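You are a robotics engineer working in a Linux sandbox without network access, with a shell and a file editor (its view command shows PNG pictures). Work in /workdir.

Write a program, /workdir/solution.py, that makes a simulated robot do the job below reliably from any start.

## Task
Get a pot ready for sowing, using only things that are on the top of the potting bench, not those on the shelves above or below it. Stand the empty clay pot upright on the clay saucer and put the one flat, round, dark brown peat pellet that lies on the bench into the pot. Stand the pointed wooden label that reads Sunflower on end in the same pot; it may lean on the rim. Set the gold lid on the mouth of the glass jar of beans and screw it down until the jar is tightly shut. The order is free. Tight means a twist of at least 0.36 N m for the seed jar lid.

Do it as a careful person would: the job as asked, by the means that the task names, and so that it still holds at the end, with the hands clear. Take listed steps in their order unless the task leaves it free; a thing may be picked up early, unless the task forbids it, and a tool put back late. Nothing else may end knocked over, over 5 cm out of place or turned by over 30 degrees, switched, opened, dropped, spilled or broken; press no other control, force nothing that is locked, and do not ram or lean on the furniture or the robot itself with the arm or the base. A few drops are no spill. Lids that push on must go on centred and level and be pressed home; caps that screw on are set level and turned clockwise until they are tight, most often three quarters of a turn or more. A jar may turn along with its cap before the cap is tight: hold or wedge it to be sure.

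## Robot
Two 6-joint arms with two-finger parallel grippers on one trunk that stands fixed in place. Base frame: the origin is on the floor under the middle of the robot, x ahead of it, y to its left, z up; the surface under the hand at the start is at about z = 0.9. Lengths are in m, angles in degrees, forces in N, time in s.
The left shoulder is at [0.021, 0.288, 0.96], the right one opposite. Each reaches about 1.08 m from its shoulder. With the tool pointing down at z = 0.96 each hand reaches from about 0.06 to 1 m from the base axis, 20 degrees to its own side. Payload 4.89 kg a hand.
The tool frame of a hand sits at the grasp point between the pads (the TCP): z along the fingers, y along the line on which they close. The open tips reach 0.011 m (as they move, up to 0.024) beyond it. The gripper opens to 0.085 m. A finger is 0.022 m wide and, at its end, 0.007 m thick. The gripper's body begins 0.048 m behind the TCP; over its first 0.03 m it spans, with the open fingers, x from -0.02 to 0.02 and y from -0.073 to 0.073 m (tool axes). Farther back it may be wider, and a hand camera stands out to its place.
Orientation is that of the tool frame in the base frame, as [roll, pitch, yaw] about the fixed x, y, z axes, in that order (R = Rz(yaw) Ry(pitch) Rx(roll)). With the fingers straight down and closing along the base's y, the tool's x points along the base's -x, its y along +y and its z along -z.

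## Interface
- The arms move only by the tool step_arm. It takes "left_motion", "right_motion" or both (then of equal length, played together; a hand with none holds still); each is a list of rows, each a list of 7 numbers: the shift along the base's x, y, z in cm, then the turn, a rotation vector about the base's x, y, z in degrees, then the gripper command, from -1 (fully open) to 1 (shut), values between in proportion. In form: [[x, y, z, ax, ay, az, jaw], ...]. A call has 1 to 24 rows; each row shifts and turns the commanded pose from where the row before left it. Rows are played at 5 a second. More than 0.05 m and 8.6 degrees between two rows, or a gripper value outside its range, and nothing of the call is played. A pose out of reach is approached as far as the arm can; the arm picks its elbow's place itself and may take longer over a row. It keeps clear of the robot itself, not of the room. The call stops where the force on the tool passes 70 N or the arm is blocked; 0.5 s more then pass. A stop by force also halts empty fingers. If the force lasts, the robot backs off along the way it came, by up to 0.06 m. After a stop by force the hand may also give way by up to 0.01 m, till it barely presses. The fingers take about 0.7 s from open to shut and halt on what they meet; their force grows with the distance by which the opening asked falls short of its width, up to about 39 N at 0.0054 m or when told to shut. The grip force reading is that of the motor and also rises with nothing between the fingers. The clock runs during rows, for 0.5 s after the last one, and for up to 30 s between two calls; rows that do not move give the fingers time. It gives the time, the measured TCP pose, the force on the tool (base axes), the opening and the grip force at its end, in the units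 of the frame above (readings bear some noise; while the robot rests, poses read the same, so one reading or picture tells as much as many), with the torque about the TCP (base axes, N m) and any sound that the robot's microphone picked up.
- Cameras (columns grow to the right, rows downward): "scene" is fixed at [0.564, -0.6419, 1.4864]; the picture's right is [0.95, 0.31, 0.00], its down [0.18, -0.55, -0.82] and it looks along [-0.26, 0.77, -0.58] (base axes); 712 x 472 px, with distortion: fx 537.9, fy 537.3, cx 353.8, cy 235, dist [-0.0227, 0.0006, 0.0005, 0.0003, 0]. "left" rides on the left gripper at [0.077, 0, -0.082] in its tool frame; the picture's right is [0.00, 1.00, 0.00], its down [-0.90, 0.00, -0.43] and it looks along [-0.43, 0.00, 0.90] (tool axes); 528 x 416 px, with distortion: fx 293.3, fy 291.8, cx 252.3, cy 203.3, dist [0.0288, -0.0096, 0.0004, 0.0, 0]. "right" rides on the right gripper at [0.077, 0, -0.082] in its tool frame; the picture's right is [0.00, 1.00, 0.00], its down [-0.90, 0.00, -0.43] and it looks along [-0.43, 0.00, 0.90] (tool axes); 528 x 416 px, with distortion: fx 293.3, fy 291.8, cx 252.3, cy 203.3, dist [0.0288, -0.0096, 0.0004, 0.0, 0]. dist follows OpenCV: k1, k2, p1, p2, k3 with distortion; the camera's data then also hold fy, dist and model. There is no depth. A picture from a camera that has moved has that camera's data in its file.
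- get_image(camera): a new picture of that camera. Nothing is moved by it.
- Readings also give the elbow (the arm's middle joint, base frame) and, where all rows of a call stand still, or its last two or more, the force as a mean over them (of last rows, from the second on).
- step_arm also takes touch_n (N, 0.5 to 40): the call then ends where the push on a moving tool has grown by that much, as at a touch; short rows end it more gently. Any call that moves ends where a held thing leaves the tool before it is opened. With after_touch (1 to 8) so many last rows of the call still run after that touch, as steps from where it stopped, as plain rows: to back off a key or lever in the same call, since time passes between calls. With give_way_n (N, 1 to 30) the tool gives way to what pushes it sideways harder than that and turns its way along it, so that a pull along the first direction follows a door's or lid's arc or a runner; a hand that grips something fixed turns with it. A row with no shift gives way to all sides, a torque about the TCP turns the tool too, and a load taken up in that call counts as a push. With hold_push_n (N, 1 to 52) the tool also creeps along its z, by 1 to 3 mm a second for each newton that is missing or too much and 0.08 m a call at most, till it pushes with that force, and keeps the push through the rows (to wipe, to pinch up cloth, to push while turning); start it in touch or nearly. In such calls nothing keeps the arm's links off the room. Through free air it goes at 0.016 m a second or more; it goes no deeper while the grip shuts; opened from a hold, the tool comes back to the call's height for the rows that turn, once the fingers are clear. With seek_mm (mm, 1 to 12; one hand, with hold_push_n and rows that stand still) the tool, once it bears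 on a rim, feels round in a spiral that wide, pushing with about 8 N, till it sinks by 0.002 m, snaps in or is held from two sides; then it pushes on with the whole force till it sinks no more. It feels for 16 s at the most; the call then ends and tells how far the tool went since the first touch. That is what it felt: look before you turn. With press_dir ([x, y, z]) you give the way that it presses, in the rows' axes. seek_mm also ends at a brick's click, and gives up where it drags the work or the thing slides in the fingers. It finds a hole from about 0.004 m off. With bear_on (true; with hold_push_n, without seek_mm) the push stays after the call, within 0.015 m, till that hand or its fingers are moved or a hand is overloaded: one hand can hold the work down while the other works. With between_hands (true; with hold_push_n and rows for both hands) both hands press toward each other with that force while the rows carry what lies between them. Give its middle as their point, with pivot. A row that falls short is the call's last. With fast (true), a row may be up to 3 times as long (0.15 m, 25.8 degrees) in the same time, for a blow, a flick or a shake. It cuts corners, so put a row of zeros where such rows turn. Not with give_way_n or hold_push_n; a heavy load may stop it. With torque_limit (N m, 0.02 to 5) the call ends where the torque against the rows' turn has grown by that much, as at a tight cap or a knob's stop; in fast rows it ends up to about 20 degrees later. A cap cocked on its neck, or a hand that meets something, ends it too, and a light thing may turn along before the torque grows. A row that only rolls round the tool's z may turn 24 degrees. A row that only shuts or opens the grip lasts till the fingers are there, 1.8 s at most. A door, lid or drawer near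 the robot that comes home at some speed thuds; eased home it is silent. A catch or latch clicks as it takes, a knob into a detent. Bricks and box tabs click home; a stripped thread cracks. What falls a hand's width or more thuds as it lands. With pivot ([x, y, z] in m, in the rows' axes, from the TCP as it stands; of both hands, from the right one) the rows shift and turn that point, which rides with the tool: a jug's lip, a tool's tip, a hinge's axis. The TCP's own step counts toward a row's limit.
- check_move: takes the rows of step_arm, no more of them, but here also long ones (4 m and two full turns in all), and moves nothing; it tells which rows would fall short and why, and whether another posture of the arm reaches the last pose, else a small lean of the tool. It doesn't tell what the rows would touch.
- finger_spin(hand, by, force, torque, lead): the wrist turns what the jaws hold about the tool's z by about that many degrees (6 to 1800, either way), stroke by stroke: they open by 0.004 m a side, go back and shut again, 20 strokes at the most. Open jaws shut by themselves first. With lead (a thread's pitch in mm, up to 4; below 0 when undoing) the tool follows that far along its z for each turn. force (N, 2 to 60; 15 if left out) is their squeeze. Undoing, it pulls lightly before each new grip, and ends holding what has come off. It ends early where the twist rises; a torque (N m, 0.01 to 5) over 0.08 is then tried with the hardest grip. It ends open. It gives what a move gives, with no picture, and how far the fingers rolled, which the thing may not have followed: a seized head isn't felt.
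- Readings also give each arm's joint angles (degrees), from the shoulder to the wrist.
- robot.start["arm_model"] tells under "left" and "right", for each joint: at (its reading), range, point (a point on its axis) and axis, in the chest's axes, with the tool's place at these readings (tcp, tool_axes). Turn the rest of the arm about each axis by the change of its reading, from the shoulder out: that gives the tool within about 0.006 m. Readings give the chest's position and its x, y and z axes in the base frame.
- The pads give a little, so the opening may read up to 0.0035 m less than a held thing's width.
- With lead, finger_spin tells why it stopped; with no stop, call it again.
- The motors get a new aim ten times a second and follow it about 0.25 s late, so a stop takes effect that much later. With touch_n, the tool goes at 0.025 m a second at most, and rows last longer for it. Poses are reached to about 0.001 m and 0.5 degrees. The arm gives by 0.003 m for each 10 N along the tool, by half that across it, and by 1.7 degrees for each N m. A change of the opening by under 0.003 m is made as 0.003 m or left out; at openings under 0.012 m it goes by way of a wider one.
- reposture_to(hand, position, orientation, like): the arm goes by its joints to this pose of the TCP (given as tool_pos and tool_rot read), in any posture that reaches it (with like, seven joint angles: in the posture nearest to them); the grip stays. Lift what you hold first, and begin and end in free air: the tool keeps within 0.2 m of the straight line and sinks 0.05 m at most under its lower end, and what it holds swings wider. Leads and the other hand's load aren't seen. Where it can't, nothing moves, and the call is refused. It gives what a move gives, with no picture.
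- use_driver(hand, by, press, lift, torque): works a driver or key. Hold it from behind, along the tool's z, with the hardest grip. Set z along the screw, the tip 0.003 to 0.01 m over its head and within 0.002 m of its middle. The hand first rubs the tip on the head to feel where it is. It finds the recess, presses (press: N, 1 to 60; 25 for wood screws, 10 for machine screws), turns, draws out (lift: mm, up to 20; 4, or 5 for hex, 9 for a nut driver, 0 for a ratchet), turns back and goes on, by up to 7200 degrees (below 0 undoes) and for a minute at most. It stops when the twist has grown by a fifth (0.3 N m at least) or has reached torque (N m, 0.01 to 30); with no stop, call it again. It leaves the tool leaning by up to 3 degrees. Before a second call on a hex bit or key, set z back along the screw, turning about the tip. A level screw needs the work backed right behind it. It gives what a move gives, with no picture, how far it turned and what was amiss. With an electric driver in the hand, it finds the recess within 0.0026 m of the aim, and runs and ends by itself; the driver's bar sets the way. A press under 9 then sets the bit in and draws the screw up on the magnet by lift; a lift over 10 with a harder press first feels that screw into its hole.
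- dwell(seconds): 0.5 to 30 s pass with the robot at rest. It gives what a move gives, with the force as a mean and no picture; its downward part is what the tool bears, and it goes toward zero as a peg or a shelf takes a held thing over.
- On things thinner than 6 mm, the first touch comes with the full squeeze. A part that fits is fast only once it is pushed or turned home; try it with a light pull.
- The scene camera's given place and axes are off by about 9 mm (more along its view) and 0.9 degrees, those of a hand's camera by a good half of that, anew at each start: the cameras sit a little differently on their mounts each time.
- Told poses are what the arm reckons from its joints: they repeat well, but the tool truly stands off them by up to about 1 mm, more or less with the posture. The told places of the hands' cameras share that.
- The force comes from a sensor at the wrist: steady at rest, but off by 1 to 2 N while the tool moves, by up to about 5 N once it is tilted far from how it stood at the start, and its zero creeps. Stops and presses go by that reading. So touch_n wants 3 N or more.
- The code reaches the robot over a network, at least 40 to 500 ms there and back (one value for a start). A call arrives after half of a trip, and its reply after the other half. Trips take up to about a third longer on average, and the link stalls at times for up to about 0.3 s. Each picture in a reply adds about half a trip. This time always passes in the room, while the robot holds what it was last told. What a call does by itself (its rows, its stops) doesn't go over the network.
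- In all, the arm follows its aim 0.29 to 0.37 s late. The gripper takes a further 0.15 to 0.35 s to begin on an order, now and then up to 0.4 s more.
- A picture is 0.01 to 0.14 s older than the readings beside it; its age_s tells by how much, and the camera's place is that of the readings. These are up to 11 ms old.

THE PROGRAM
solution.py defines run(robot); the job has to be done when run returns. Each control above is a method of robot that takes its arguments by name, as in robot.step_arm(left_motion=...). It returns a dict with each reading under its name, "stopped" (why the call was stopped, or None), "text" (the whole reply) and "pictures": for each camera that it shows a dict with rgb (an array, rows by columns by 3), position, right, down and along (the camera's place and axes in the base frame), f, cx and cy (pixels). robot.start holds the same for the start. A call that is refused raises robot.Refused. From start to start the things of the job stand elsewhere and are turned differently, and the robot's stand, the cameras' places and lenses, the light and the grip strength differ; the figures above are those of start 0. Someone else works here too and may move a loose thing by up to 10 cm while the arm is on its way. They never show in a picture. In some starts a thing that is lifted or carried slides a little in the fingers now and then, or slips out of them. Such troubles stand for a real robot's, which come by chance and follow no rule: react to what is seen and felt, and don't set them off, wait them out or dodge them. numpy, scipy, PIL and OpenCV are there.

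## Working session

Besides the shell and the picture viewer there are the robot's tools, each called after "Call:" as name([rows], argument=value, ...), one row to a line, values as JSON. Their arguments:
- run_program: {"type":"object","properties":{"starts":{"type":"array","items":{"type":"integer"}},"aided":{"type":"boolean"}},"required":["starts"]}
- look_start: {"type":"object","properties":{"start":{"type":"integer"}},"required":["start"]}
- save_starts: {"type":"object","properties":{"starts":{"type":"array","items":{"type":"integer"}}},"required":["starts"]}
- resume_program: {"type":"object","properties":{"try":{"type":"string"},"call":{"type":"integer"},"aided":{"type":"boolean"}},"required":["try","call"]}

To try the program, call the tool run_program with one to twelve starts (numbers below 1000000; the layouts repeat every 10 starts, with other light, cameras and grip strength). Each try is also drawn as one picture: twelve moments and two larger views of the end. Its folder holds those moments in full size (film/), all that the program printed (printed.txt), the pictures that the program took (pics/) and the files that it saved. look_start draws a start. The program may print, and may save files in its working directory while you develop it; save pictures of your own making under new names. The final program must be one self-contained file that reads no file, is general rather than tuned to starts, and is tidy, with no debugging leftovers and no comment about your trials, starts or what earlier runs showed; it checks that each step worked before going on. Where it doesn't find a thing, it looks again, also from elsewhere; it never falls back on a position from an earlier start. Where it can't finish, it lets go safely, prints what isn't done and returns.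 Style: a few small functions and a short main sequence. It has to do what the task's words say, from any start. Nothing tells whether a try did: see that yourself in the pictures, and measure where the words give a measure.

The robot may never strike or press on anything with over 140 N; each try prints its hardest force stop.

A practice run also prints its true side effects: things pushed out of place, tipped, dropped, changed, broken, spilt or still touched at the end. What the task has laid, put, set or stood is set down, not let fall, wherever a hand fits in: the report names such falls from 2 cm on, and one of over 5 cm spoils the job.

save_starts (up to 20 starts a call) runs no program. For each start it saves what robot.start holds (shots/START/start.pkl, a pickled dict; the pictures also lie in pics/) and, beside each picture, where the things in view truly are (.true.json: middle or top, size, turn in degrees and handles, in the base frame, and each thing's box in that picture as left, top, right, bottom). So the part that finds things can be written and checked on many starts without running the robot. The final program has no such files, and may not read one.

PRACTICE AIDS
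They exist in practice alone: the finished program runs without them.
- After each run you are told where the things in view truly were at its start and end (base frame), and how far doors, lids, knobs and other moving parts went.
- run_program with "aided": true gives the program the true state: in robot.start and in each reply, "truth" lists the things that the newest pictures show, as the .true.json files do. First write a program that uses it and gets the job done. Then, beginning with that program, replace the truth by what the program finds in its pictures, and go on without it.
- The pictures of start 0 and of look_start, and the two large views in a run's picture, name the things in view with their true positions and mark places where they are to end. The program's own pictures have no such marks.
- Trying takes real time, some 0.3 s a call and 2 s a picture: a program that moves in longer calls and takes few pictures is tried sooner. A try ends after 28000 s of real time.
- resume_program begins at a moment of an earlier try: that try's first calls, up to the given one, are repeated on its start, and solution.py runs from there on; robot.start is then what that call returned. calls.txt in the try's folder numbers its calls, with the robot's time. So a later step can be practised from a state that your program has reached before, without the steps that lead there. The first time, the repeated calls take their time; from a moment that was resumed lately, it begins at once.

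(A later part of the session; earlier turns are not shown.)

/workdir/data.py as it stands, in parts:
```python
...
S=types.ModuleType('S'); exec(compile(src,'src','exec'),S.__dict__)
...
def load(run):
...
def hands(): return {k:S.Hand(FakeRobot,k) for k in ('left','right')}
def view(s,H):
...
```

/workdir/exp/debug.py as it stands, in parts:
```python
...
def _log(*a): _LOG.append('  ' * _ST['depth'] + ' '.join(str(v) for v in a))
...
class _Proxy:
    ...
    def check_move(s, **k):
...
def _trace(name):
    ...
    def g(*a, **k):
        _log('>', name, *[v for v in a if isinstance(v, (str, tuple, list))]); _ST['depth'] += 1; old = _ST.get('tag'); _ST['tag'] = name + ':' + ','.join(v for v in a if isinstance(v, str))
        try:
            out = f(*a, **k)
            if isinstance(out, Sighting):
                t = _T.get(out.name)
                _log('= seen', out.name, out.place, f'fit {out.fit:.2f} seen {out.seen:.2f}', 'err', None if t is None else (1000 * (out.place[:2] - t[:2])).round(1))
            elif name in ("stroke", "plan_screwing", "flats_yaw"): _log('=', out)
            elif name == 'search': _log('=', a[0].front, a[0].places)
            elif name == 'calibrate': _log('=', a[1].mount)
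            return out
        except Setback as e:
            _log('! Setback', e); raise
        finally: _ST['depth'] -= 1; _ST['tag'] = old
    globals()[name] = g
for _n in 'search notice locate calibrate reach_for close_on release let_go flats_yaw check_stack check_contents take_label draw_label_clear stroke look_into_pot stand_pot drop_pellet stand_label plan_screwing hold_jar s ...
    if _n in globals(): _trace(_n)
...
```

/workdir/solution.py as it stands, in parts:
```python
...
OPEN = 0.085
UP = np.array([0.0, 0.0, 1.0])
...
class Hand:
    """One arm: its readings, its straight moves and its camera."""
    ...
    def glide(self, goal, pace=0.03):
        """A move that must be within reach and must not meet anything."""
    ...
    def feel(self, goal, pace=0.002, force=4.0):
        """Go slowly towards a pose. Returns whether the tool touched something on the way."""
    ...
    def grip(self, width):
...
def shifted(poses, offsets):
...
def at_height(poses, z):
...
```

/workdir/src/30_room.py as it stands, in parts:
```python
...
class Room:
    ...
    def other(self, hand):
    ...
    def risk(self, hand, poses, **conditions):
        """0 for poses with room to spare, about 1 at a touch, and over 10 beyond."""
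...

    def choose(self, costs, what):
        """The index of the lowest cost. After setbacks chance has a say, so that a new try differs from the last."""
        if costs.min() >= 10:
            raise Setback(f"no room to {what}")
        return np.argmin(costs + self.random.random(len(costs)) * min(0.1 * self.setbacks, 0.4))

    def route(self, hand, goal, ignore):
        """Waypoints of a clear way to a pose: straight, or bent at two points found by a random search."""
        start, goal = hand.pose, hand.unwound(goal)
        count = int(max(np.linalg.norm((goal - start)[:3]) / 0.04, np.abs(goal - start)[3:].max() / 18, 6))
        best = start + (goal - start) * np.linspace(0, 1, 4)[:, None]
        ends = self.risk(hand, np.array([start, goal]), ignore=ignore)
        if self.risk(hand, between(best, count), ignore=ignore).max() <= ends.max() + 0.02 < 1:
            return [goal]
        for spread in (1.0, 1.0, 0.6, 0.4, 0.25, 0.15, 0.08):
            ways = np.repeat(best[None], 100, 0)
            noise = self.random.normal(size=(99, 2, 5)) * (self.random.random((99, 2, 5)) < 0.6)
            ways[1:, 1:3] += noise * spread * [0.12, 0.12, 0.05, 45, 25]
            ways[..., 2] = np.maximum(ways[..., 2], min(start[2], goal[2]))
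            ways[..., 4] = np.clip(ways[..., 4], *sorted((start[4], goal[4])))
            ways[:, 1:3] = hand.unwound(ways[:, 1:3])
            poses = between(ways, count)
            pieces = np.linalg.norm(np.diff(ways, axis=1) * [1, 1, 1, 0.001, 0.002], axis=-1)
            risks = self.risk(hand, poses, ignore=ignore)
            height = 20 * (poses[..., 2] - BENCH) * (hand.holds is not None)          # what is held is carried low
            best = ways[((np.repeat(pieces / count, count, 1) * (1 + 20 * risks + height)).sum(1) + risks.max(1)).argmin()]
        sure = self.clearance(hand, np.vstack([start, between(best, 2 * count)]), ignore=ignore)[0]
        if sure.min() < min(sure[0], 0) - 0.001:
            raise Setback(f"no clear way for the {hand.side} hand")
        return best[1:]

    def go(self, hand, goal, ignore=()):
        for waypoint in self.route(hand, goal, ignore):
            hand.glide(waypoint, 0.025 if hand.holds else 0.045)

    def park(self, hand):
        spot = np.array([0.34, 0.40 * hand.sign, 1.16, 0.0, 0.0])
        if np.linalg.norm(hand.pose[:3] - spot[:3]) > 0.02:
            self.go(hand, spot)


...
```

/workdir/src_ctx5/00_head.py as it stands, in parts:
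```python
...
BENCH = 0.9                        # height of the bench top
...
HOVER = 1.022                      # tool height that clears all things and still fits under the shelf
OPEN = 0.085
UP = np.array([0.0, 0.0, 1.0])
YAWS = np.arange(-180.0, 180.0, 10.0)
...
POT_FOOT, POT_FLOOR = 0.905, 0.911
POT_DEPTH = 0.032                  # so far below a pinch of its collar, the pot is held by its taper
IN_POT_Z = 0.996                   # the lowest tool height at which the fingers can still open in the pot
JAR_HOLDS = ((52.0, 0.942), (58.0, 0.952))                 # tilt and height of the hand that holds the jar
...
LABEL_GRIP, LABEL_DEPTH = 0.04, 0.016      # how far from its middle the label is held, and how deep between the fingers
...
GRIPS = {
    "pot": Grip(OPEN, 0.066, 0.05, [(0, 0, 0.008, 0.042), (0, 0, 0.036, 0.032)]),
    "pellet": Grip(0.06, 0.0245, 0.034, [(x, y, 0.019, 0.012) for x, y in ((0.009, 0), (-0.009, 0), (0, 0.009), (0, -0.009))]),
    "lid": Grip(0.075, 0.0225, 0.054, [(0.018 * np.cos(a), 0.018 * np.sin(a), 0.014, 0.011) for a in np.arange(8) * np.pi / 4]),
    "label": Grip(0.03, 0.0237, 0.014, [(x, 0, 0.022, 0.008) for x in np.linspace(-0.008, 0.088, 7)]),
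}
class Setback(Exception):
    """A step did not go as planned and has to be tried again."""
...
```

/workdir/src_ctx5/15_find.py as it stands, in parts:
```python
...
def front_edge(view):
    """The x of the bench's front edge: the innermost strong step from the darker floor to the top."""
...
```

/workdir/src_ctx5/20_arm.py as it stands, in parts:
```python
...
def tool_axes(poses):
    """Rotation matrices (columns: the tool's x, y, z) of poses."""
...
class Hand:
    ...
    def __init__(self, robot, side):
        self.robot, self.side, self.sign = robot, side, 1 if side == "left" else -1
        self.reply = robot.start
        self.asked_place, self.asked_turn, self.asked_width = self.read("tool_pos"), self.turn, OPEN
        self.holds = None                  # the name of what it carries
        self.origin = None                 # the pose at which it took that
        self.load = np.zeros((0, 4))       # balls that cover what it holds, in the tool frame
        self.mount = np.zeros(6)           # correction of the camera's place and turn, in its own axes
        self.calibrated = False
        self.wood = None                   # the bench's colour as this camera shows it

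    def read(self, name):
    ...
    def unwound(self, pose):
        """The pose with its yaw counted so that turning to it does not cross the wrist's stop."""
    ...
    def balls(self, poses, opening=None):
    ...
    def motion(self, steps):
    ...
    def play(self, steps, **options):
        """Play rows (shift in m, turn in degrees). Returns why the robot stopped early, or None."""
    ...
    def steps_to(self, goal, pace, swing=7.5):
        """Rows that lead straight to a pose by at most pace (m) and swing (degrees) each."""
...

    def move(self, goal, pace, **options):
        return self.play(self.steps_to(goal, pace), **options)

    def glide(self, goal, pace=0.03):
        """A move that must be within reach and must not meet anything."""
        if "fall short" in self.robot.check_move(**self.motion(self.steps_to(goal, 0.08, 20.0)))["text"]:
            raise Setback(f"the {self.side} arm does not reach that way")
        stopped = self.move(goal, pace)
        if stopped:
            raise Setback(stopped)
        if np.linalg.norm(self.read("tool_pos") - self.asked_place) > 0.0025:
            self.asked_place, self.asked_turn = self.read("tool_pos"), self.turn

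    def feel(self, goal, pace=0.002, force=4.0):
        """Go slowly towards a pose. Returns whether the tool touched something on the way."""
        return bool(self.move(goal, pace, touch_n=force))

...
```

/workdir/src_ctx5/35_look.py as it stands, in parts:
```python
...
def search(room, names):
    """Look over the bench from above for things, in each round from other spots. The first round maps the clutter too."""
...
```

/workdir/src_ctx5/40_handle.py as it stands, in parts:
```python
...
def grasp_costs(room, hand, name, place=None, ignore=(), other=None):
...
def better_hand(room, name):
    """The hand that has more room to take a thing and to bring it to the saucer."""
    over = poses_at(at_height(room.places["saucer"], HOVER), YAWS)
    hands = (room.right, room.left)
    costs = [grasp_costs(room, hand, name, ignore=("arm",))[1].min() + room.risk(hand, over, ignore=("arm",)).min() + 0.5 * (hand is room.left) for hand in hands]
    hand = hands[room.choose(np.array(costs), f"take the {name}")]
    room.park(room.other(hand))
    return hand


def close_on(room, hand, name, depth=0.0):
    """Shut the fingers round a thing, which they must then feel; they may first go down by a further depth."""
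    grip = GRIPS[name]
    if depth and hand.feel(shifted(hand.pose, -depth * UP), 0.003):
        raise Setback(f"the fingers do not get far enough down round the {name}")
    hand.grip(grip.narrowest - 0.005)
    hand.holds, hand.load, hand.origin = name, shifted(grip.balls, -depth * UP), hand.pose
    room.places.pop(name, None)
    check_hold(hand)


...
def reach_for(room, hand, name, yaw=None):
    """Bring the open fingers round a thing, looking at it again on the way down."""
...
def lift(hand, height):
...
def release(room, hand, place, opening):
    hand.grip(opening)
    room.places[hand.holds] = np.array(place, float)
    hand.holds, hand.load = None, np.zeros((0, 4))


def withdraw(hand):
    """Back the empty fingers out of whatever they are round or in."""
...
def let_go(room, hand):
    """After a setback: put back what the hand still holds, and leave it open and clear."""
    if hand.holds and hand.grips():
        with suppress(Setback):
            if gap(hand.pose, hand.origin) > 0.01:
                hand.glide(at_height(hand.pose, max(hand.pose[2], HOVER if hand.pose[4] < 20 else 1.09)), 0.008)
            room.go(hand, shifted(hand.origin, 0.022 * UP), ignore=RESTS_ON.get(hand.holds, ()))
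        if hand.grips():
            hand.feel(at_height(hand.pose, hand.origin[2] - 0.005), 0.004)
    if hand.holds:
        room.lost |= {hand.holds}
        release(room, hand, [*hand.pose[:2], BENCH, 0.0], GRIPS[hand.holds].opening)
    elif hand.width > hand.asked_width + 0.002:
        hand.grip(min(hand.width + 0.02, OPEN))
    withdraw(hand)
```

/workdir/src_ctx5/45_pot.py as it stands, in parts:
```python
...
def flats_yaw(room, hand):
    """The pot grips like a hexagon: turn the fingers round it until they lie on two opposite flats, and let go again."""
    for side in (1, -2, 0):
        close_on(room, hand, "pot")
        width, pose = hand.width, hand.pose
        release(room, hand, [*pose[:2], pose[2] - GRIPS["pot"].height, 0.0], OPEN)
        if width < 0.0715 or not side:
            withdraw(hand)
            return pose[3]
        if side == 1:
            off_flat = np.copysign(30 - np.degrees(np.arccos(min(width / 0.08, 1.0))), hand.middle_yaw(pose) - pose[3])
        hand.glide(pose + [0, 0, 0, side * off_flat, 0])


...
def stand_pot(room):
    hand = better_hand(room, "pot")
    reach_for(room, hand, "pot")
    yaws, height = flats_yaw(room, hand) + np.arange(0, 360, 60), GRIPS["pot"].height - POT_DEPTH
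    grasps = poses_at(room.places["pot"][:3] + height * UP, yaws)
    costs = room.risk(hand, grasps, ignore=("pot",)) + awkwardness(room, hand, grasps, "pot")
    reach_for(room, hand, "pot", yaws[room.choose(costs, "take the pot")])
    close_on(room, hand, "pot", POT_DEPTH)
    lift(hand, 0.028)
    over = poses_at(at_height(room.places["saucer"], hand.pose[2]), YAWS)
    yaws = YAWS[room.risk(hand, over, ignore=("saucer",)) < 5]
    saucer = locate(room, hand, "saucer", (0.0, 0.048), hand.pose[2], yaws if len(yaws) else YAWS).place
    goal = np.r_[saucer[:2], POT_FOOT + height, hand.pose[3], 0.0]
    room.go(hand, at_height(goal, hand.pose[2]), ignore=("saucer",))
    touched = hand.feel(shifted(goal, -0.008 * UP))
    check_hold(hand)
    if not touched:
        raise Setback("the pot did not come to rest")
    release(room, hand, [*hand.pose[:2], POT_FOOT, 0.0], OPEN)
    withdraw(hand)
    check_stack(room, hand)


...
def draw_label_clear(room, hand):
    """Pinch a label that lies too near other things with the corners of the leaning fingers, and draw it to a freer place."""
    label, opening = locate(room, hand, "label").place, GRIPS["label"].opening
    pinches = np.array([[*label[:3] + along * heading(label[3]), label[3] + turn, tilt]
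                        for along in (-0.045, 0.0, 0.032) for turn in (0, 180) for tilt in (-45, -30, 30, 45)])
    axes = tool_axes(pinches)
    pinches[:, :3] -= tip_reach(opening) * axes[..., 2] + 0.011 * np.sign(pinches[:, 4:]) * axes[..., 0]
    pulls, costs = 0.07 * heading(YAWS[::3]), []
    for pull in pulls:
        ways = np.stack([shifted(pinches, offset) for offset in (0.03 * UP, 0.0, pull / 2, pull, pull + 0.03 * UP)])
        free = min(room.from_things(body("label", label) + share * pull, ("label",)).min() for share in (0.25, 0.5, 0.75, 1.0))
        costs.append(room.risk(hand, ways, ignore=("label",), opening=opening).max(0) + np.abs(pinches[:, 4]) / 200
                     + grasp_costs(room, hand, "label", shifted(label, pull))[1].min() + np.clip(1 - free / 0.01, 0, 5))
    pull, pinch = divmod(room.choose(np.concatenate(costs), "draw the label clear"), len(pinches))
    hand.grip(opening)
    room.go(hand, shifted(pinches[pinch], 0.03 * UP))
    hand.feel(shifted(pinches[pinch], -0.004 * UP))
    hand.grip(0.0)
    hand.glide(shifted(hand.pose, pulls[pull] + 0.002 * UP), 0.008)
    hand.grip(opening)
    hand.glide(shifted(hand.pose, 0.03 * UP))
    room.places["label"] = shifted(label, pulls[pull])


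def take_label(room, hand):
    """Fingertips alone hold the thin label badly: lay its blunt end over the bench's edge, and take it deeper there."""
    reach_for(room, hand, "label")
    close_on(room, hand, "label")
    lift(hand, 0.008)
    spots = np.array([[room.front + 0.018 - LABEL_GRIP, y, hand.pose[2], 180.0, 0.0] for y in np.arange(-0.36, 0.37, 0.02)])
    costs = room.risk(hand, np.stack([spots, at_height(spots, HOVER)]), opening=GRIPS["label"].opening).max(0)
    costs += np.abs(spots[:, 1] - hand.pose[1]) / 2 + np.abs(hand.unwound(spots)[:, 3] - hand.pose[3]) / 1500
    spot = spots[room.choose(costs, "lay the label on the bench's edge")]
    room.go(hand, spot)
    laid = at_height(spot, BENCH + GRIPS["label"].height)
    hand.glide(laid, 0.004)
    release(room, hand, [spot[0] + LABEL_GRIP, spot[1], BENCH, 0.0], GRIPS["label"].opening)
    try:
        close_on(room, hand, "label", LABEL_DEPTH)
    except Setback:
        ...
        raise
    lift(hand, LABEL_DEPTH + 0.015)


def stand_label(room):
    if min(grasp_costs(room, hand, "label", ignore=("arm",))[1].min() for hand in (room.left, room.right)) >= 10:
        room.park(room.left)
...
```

```bash
cd /workdir; python3 - <<'E'
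import glob,re
n=0
for f in sorted(glob.glob('runs/0*_start*/log.txt')):
    L=open(f).read().split('\n'); n+=1; held=None; t0=None
    for i,l in enumerate(L):
        m=re.search(r'> close_on (\w+)',l)
        if m: held=m.group(1)
        if 'left the tool' in l and '#' in l:
            prev=[x for x in L[max(0,i-8):i] if '* '+str(held) in x]
            nxt=[x for x in L[i+1:i+12] if '* '+str(held) in x]
            print(f[5:16],held,re.sub(r'\s+',' ',l)[:75],'|',prev[-1].strip() if prev else '','->',nxt[-1].strip() if nxt else '')
print(n)
E
```

```text
009_start9/ label  #202 t327 r n7 {'touch_n': 4.0} [ 0.6158 -0.3399 0.9267] [-17.2 0.1] dev [ | * label (0.582, -0.329, 0.911, -17.0, 6) -> * label (0.579, -0.337, 0.9, -21.0, 0)
009_start9/ label  #236 t379 r n3 [ 0.6286 -0.2892 0.9734] [-6.9 -1.6] dev [ 0.4 0.7 -0.3] w  | * label (0.579, -0.337, 0.919, -21.0, 0) -> * label (0.584, -0.304, 0.9, -38.0, 180)
009_start9/ label  #319 t509 r n12 [ 0.5645 -0.1642 1.1021] [140.2 -0. ] dev [-16.6 -10.6 -0. | * label (0.592, -0.179, 1.068, 160.0, 175) -> * label (0.561, -0.254, 0.9, -172.0, 180)
012_start5/ label  #173 t282 r n21 {'touch_n': 3.0} [ 0.5896 -0.0404 1.061 ] [19.9 71.9] w 0. | * label (0.602, -0.036, 0.995, 20.0, 74) -> * label (0.597, -0.039, 0.915, -3.0, 51)
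016_start20 label  #191 t311 r n12 [ 0.4986 -0.1613 0.9787] [-65.2 39.2] w 0.008 F [-2.3, -0. | * label (0.472, -0.21, 0.92, -129.0, 1) -> * label (0.499, -0.161, 0.9, -64.0, 0)
016_start24 pot  #70 t134 r n4 [ 0.3499 -0.0981 0.9943] [58.2 -0.1] w 0.0583 F [0.3, 0.1, 0 |  -> * pot (0.349, -0.1, 0.9, 3.0, 0)
016_start24 label  #260 t484 r n17 {'touch_n': 3.0} [ 0.6065 -0.1882 1.0791] [-0.3 75.3] w 0. | * label (0.622, -0.187, 0.997, 0.0, 78) -> * label (0.612, -0.196, 0.914, 16.0, 115)
018_start24 label  #544 t833 r n15 [ 0.3818 -0.3879 0.9462] [-182.8 -0.1] w 0.0091 F [0.3, -0 | * label (0.375, -0.405, 0.943, -114.0, 83) -> * label (0.413, -0.392, 0.9, -171.0, 0)
018_start27 label  #408 t464 r n12 [ 0.5053 -0.1205 1.0619] [95.4 64.9] w 0.0084 F [-0.6, -0. | * label (0.493, -0.153, 0.916, 71.0, 0) -> * label (0.488, -0.083, 0.9, 126.0, 180)
019_start35 pot  #106 t114 r n10 [ 0.5204 -0.0554 0.9967] [60.4 0. ] w 0.058 F [0.0, -0.3,  | * pot (0.394, -0.116, 0.928, -116.0, 0) -> * pot (0.459, -0.099, 0.9, -159.0, 0)
019_start36 pellet  #134 t187 r n8 [ 0.5369 -0.0839 0.9444] [66.6 -4.4] w 0.0289 F [0.1, -0.4, | * pellet (0.583, -0.199, 0.92, 142.0, 0) -> * pellet (0.565, -0.155, 0.9, 166.0, 0)
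019_start36 label  #314 t460 r n9 [ 0.4718 -0.0562 0.9966] [80.8 21.1] w 0.01 F [0.1, -1.0, - | * label (0.503, -0.144, 0.902, 92.0, 7) -> * label (0.481, -0.103, 0.9, 84.0, 0)
019_start36 label  #363 t529 r n5 [ 0.4503 -0.0026 1.031 ] [64.5 36. ] w 0.0092 F [-0.5, -2.1 | * label (0.456, -0.054, 0.924, 65.0, 22) -> * label (0.456, -0.015, 0.9, 73.0, 0)
019_start37 label  #309 t360 r n6 [ 0.618 -0.0352 1.0848] [20.3 58.3] w 0.0084 F [-0.5, 3.5,  | * label (0.58, -0.057, 0.992, 41.0, 43) -> * label (0.603, -0.062, 0.979, 29.0, 0)
020_start37 pot  #116 t121 r n6 [0.4866 0.01 1.0126] [38.6 0.1] w 0.0584 F [0.3, -0.1, -0.7 | * pot (0.487, 0.011, 0.9, 159.0, 0) -> * pot (0.523, 0.073, 0.893, 150.0, 83)
020_start38 pot  #112 t133 r n6 [ 0.44 -0.1975 1.012 ] [10.1 -0.2] w 0.0585 F [-0.6, 0.3, - |  -> * pot (0.444, -0.199, 0.9, 160.0, 0)
020_start38 pot  #156 t181 r n6 [ 0.4444 -0.1986 1.0051] [-10.1 -0.1] w 0.058 F [-0.9, 0.1, | * pot (0.444, -0.198, 0.9, 168.0, 0) -> * pot (0.445, -0.199, 0.9, 170.0, 0)
021_start37 label  #323 t357 r n15 [ 0.3855 -0.1182 0.9319] [132.8 -0.2] w 0.0088 F [0.6, 0.0 | * label (0.494, -0.152, 0.908, 71.0, 0) -> * label (0.437, -0.152, 0.9, 116.0, 0)
022_start44 pellet  #144 t153 r n4 [ 0.4613 -0.171 0.9454] [ 3.2 -2.6] w 0.0281 F [-0.2, 0.3,  | * pellet (0.381, -0.175, 0.92, -77.0, 0) -> * pellet (0.422, -0.171, 0.9, -38.0, 0)
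022_start48 label  #299 t344 r n11 [ 0.3488 -0.36 0.9325] [-179.8 0.3] w 0.008 F [0.5, 0.5, - | * label (0.457, -0.227, 0.908, -100.0, 0) -> * label (0.4, -0.335, 0.9, -170.0, 0)
57
```

```bash
cd /workdir; cat t29.py | head -40; cat data.py; cat t11.py
```

```text
from data import *
np.set_printoptions(precision=3,suppress=True,linewidth=200)
C={}
for run in sorted(glob.glob('runs/019*'),key=lambda r:(int(r[-1])-1)%10):
    shots=load(run); H=hands(); vs=[view(s,H) for s in shots[:8]]
    room=S.Room(FakeRobot); room.places={k:np.array([*t[:2],0.9,t[3]+180*(k=='label')]) for k,t in shots[7]['truth'].items()}
    room.map_clutter(vs); C[run]=(room.clutter,dict(room.places),room.front)
    print(run[5:],round(room.front,3),np.array([S.front_edge(v) for v in vs]))
pickle.dump(C,open('clutter2.pkl','wb'))
import pickle, glob, cv2, numpy as np, types, sys
src=''.join(open(f).read() for f in sorted(glob.glob('/workdir/src/*.py')))
S=types.ModuleType('S'); exec(compile(src,'src','exec'),S.__dict__)
class FakeRobot: start={f"{s}_{k}":v for s in ("left","right") for k,v in (("tool_pos",[0.4,0,1.2]),("tool_rot",[180,0,180]),("grip_width",0.085))}
def load(run):
    shots=pickle.load(open(f'{run}/shots.pkl','rb'))
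    for s in shots: s['pic']['rgb']=cv2.imdecode(s['pic']['rgb'],1)
    return shots
def hands(): return {k:S.Hand(FakeRobot,k) for k in ('left','right')}
def view(s,H):
    h=H[s['side']]; h.reply={f"{h.side}_tool_pos":s['pos'],f"{h.side}_tool_rot":s['rot'],f"{h.side}_grip_width":s['width']}
    h.load=s.get('load',np.zeros((0,4)))
    c,r,_=h.balls(h.pose); balls=list(zip(c,r+0.005))
    if 'other' in s:
        o=H['left' if h.side=='right' else 'right']; o.reply=dict(zip([f"{o.side}_tool_pos",f"{o.side}_tool_rot",f"{o.side}_grip_width"],s['other'])); o.load=np.zeros((0,4))
        c,r,_=o.balls(o.pose); balls+=list(zip(c,r))
    if 'mount' in s: h.mount=s['mount']; h.calibrated=bool(np.any(s['mount']))
    return S.View(s['pic'],h,balls)
RUNS=sorted(glob.glob('/workdir/runs/007_*'),key=lambda r:int(r.split('start')[1]))

def zoom(v,centre,half=90,scale=3,img=None):
    p=v.project(np.array(centre)).astype(int)
    im=cv2.copyMakeBorder(v.picture['rgb'] if img is None else img,300,300,300,300,cv2.BORDER_CONSTANT)
    o=p-half
    im=cv2.resize(im[o[1]+300:o[1]+300+2*half,o[0]+300:o[0]+300+2*half],None,fx=scale,fy=scale,interpolation=cv2.INTER_CUBIC)
    def dot(pts,col,r=1):
        for q in pts: cv2.circle(im,tuple(int(round(u)) for u in (q-o+.5)*scale-.5),r,col,-1)
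    return im,dot
def grey(m,lo=-.3,hi=1.3): return np.repeat(np.clip((m-lo)/(hi-lo)*255,0,255).astype(np.uint8)[...,None],3,-1)

def fake_room(r,C=None):
    C=C or pickle.load(open('/workdir/clutter.pkl','rb'))
    room=S.Room(FakeRobot); room.clutter,pl=C[r]; room.places={k:np.array(v) for k,v in pl.items()}
    for h in (room.left,room.right): put(h,[0.34,0.4*h.sign,1.16,0,0])
    return room
def put(h,pose,w=0.085):
    from scipy.spatial.transform import Rotation
    pose=np.array(pose,float)
    h.reply={f"{h.side}_tool_pos":pose[:3],f"{h.side}_tool_rot":Rotation.from_matrix(S.tool_axes(pose)).as_euler('xyz',degrees=True),f"{h.side}_grip_width":w}
from data import *
import sys
def sheet(run, idx, out, cols=3, scale=1.0):
    shots=load(run); ims=[]
    for i in idx:
        im=shots[i]['pic']['rgb'].copy()
        cv2.putText(im,f"{i} {shots[i]['side'][0]} {shots[i]['tag']}",(5,15),0,0.5,(255,255,0),1)
        ims.append(cv2.resize(im,None,fx=scale,fy=scale,interpolation=cv2.INTER_AREA))
    while len(ims)%cols: ims.append(np.zeros_like(ims[0]))
    cv2.imwrite(out,np.vstack([np.hstack(ims[i:i+cols]) for i in range(0,len(ims),cols)])[...,::-1])
if __name__=='__main__':
    sheet(sys.argv[1],[int(v) for v in sys.argv[3].split(',')],sys.argv[2],int(sys.argv[4]) if len(sys.argv)>4 else 3, float(sys.argv[5]) if len(sys.argv)>5 else 1.0)
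```

```bash
cd /workdir; sed -n 100,106p runs/022_start41/calls.txt | cut -c1-150; ls exp; cat > exp/p_depth.py <<'E'

def run(robot):
    np.set_printoptions(precision=4, suppress=True)
    hand = Hand(robot, "right"); hand.asked_width = OPEN
    p = hand.pose
    def pot():
        return [(t['centre'], t['tilt']) for t in hand.reply.get('truth', []) if t['name'] == 'clay pot']
    r = robot.dwell(seconds=0.5); print({k: v for k, v in r.items() if 'force' in k}); print(r['text'][-300:])
    for z in (0.962, 0.956, 0.952, 0.948, 0.945, 0.942, 0.939, 0.936):
        hand.glide(at_height(p, z), 0.004)
        hand.grip(0.045); w = hand.width; q = hand.pose
        f = robot.dwell(seconds=0.5)['right_contact_force']
        hand.glide(shifted(q, 0.012 * UP), 0.008)
        g = [robot.dwell(seconds=0.5)['right_contact_force'][2] for _ in range(2)]
        print(z, q[2].round(4), 'w', w, hand.width, 'F', f, g, pot())
        hand.feel(shifted(q, -0.005 * UP)); hand.grip(OPEN)
E
cp solution.py /tmp/keep.py; cat src/*.py exp/p_depth.py > solution.py
```

```text
100 102.9 s check_move
101 104.0 s step_arm
102 106.4 s step_arm
103 109.3 s step_arm
104 110.8 s step_arm
105 110.9 s check_move
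106 112.6 s step_arm
base.py
debug.py
e1.py
e2.py
e3.py
e4.py
e5.py
e6.py
e7.py
e8.py
e9.py
```

Call:
resume_program(try="022_start45", call=109, aided=true)

```text
start 45: the program ran to its end; ended at 189 s after 81 calls; force stops 0; side effects: none; picture: runs/023_start45/film.png
truly, at the start (base frame, m): clay pot middle [0.394, -0.115, 0.937], turned -115.0 degrees; clay saucer middle [0.592, -0.043, 0.907], turned 3.0 degrees; peat pellet middle [0.467, 0.079, 0.904], turned -149.0 degrees; plant label middle [0.388, -0.222, 0.901], turned 136.0 degrees; seed jar middle [0.559, 0.086, 0.944], turned 109.0 degrees; garden trowel middle [0.477, -0.381, 0.913], turned -172.0 degrees; seed jar lid middle [0.45, 0.25, 0.906], turned 180.0 degrees; bag sealer press arm middle [0.704, -0.55, 1.065], turned to -32.0 degrees (shut -32.0, open 0.0); spider plant middle [0.789, -0.173, 0.975], turned 180.0 degrees; bag sealer middle [0.71, -0.49, 0.945], turned 180.0 degrees
truly, at the end (base frame, m): clay pot middle [0.395, -0.114, 0.937], turned -110.0 degrees; clay saucer middle [0.592, -0.043, 0.907], turned 3.0 degrees; peat pellet middle [0.467, 0.079, 0.904], turned -149.0 degrees; plant label middle [0.388, -0.222, 0.901], turned 136.0 degrees; seed jar middle [0.559, 0.086, 0.944], turned 109.0 degrees; garden trowel middle [0.477, -0.381, 0.913], turned -172.0 degrees; seedling tray middle [0.46, 0.47, 0.934], turned 180.0 degrees; seed jar lid middle [0.45, 0.25, 0.906], turned 180.0 degrees; spider plant middle [0.789, -0.173, 0.975], turned 180.0 degrees
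truly, parts that move: bag sealer press arm turns from -32 (shut) to 0 (open) degrees: -32 at the start, -32 to -32 on the way, -32 at the end; heat mat dial turns from -60 (shut) to 60 (open) degrees: -60 at the start, -60 to -60 on the way, -60 at the end
{'left_contact_force': [0.2, 0.1, 0.1], 'left_mean force': [0.35, 0.14, 0.0], 'left_finger_force': 0.0, 'right_contact_force': [-0.2, 0.6, 0.5], 'right_mean force': [-0.1, 0.63, 0.51], 'right_finger_force': 0.1}
.63, 0.51]
right_ft_torque: [-0.09, -0.02, 0.03]
right_grip_width: 0.0847
right_finger_force: 0.1
right_joint angles: [25.2, -2.3, 0.0, 118.9, 116.6, 90.1, 15.0]
right_elbow: [0.042, -0.4209, 1.385]
chest position: [-0.0001, -0.0, 0.96]
chest axes: [[1.0, 0.0, 0.0], [0.0, 1.0, 0.0], [0.0, 0.0, 1.0]]
0.962 0.9621 w 0.0697 0.0697 F [0.5, 0.3, 0.7] [-1.6, -1.5] [([0.394, -0.115, 0.949], 0)]
0.956 0.956 w 0.0697 0.0697 F [0.2, 0.7, 0.7] [-1.7, -1.7] [([0.394, -0.115, 0.949], 0)]
0.952 0.9521 w 0.0694 0.0694 F [0.1, -0.1, 0.5] [-1.4, -1.6] [([0.394, -0.115, 0.949], 0)]
0.948 0.9484 w 0.0694 0.0694 F [0.0, 0.4, 1.0] [-1.6, -1.5] [([0.395, -0.114, 0.949], 0)]
0.945 0.9454 w 0.0694 0.0697 F [0.6, 0.7, 0.9] [-1.4, -1.4] [([0.395, -0.115, 0.949], 0)]
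0.942 0.9433 w 0.0707 0.0707 F [-0.6, -0.1, 3.9] [-1.5, -1.6] [([0.394, -0.115, 0.949], 0)]
0.939 0.9415 w 0.0724 0.0724 F [-1.0, -0.4, 6.7] [-1.5, -1.6] [([0.394, -0.114, 0.949], 0)]
0.936 0.9398 w 0.0741 0.0741 F [0.4, -0.2, 8.3] [-1.8, -1.7] [([0.395, -0.114, 0.949], 0)]
```

```bash
cd /workdir; python3 - <<'E'
def sub(p,a,b):
    s=open(p).read(); assert s.count(a)==1,(p,a,s.count(a)); open(p,'w').write(s.replace(a,b))
sub('src/00_head.py',"""POT_DEPTH = 0.032                  # so far below a pinch of its collar, the pot is held by its taper
""","""POT_DEPTH = 0.031                  # so far below a pinch of its collar, the fingers enclose the pot
POT_FLATS = 0.071                  # a narrower grip has only two flats of the collar
""")
sub('src/20_arm.py',"""        self.load = np.zeros((0, 4))       # balls""","""        self.snug = 0.0                    # the width below which that has slid down in the fingers
        self.load = np.zeros((0, 4))       # balls""")
sub('src/20_arm.py','''        """A move that must be within reach and must not meet anything."""
        if "fall short" in self.robot.check_move(**self.motion(self.steps_to(goal, 0.08, 20.0)))["text"]:
            raise Setback(f"the {self.side} arm does not reach that way")
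        stopped = self.move(goal, pace)
        if stopped:
            raise Setback(stopped)
''','''        """A move that must be within reach and must not meet anything. A snug grip is checked every few centimetres."""
        if "fall short" in self.robot.check_move(**self.motion(self.steps_to(goal, 0.08, 20.0)))["text"]:
            raise Setback(f"the {self.side} arm does not reach that way")
        steps = self.steps_to(goal, pace)
        leg = 2 if self.snug else len(steps)
        for first in range(0, len(steps), leg):
            stopped = self.play(steps[first:first + leg])
            if stopped or self.width < self.snug:
                self.snug = 0.0
                raise Setback(stopped or f"the {self.holds} has slid down in the fingers")
''')
sub('src/20_arm.py','''    def move(self, goal, pace, **options):
        return self.play(self.steps_to(goal, pace), **options)

''','')
sub('src/20_arm.py','return bool(self.move(goal, pace, touch_n=force))','return bool(self.play(self.steps_to(goal, pace), touch_n=force))')
sub('src/30_room.py','''            height = 20 * (poses[..., 2] - BENCH) * (hand.holds is not None)          # what is held is carried low
            best = ways[((np.repeat(pieces / count, count, 1) * (1 + 20 * risks + height)).sum(1) + risks.max(1)).argmin()]
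''','''            costs = np.repeat(pieces / count, count, 1) * (1 + 20 * risks + self.fall(hand, poses))
            best = ways[(costs.sum(1) + risks.max(1)).argmin()]
''')
sub('src/30_room.py','''    def choose(self, costs, what):''','''    def fall(self, hand, poses):
        """A cost that keeps what a hand carries low, and over the bench."""
        if not hand.holds:
            return 0.0
        middle = poses[..., :3] + tool_axes(poses) @ hand.load[:, :3].mean(0)
        return 20 * (poses[..., 2] - BENCH) + 300 * np.maximum(self.front + 0.02 - middle[..., 0], 0)

    def choose(self, costs, what):''')
sub('src/30_room.py','hand.glide(waypoint, 0.025 if hand.holds else 0.045)','hand.glide(waypoint, 0.02 if hand.holds else 0.045)')
sub('src/30_room.py','''        spot = np.array([0.34, 0.40 * hand.sign, 1.16, 0.0, 0.0])
        if np.linalg.norm(hand.pose[:3] - spot[:3]) > 0.02:
            self.go(hand, spot)
''','''        if np.linalg.norm(hand.pose[:3] - hand.home[:3]) > 0.02:
            self.go(hand, hand.home)
''')
sub('src/20_arm.py','''        self.reply = robot.start
''','''        self.reply, self.home = robot.start, np.array([0.34, 0.40 * self.sign, 1.16, 0.0, 0.0])
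''')
sub('src/40_handle.py','''    hands = (room.right, room.left)
    costs = [grasp_costs(room, hand, name, ignore=("arm",))[1].min() + room.risk(hand, over, ignore=("arm",)).min() + 0.5 * (hand is room.left) for hand in hands]
    hand = hands[room.choose(np.array(costs), f"take the {name}")]
''','''    hands, costs = (room.right, room.left), np.array([0.0, 0.5])
    for k, hand in enumerate(hands):
        parked = room.other(hand).balls(room.other(hand).home)
        costs[k] += grasp_costs(room, hand, name, other=parked)[1].min() + room.risk(hand, over, other=parked).min()
    hand = hands[room.choose(costs, f"take the {name}")]
''')
sub('src/40_handle.py','''    grip = GRIPS[name]
    if depth and hand.feel(shifted(hand.pose, -depth * UP), 0.003):
        raise''','''    grip, z = GRIPS[name], hand.asked_place[2] - depth
    if depth and hand.feel(at_height(hand.pose, z), 0.003) and hand.pose[2] > z + 0.005:
        raise''')
sub('src/40_handle.py','hand.holds, hand.load = None, np.zeros((0, 4))','hand.holds, hand.snug, hand.load = None, 0.0, np.zeros((0, 4))')
sub('src/40_handle.py','room.go(hand, shifted(hand.origin, 0.022 * UP), ignore','room.go(hand, shifted(hand.origin, 0.055 * UP), ignore')
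sub('src/45_pot.py','''    for side in (1, -2, 0):
        close_on(room, hand, "pot")
        width, pose = hand.width, hand.pose
        release(room, hand, [*pose[:2], pose[2] - GRIPS["pot"].height, 0.0], OPEN)
        if width < 0.0715 or not side:''','''    foot = room.places["pot"][2]
    for side in (1, -2, 0):
        close_on(room, hand, "pot")
        width, pose = hand.width, hand.pose
        release(room, hand, [*pose[:2], foot, 0.0], OPEN)
        if width < POT_FLATS or not side:''')
sub('src/45_pot.py','''    lift(hand, 0.028)
''','''    hand.snug = min(POT_FLATS, hand.width - 0.002)
    lift(hand, 0.028)
''')
s=open('src/45_pot.py').read()
a=s.index('def take_label'); b=s.index('def stand_label')
s=s[:a]+'''def at_front(room, hand, beyond, z, y):
    """A free pose near y that faces away from the bench, so far beyond its front edge."""
    spots = np.array([[room.front - beyond, side, z, 180.0, 0.0] for side in np.arange(-0.36, 0.37, 0.02)])
    costs = room.risk(hand, np.stack([spots, at_height(spots, HOVER)]), opening=GRIPS["label"].opening).max(0)
    costs += np.abs(spots[:, 1] - y) / 2 + np.abs(hand.unwound(spots)[:, 3] - hand.pose[3]) / 1500
    return spots[room.choose(costs, "go to the bench's edge")]


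def feel_front(room, hand):
    """Find the bench's front edge by a light touch of the fingertips."""
    hand.grip(GRIPS["label"].opening)
    above = at_front(room, hand, 0.035, BENCH + 0.04, room.places["label"][1])
    room.go(hand, above)
    beside = at_height(above, BENCH + 0.012)
    if hand.feel(beside, 0.003):
        room.front -= 0.03
        raise Setback("the bench reaches farther out than it looked")
    if not hand.feel(shifted(beside, [0.12, 0.0, 0.0])):
        raise Setback("the bench's edge is not to be felt")
    room.front = hand.pose[0] + FINGER_WIDTH / 2
    hand.glide(shifted(hand.pose, [-0.005, 0.0, 0.0]))
    withdraw(hand)


def take_label(room, hand):
    """Fingertips alone hold the thin label badly: lay its blunt end over the bench's edge, and take it deeper there."""
    feel_front(room, hand)
    reach_for(room, hand, "label")
    close_on(room, hand, "label")
    lift(hand, 0.008)
    spot = at_front(room, hand, LABEL_GRIP - 0.02, hand.pose[2], hand.pose[1])
    room.go(hand, spot)
    hand.glide(at_height(spot, BENCH + GRIPS["label"].height), 0.004)
    release(room, hand, [spot[0] + LABEL_GRIP, spot[1], BENCH, 0.0], GRIPS["label"].opening)
    close_on(room, hand, "label", LABEL_DEPTH)
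    lift(hand, LABEL_DEPTH + 0.015)


'''+s[b:]
open('src/45_pot.py','w').write(s)
sub('src/00_head.py','OPEN = 0.085\n','OPEN, FINGER_WIDTH = 0.085, 0.022\n')
sub('src/45_pot.py','+ 0.011 * np.sign(pinches','+ FINGER_WIDTH / 2 * np.sign(pinches')
sub('exp/debug.py',"check_contents take_label","check_contents feel_front take_label")
sub('exp/debug.py',"elif name == 'calibrate'","elif name == 'feel_front': _log('= front', a[0].front)\n            elif name == 'calibrate'")
E
./build.sh exp/debug.py
cat > t31.py <<'E'
from data import *
np.set_printoptions(precision=3,suppress=True,linewidth=200)
for run in sorted(glob.glob('runs/022*')):
    try: shots=load(run)
    except Exception: continue
    H=hands(); vs=[view(s,H) for s in shots[:8]]
    print(run[5:],np.array([S.front_edge(v) for v in vs if v.eye[0]<0.35]), 'lid x', shots[7]['truth']['lid'][0])
E
python3 t31.py; python3 t11.py runs/022_start47 view/a.png 0,3,4,7 2
```

```text
1337 solution.py
022_start40 [0.327 0.327 0.323 0.323] lid x 0.45
022_start41 [0.273 0.273 0.271 0.271] lid x 0.4
022_start43 [0.369 0.369 0.371 0.369] lid x 0.5
022_start44 [0.323 0.323 0.323 0.323] lid x 0.45
022_start45 [0.319 0.317 0.315 0.313] lid x 0.45
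022_start46 [0.319 0.319 0.315 0.315] lid x 0.45
022_start47 [0.317 0.287 0.289 0.291] lid x 0.45
022_start48 [0.369 0.367 0.373 0.373] lid x 0.5
022_start49 [0.319 0.317 0.321 0.323] lid x 0.45
```

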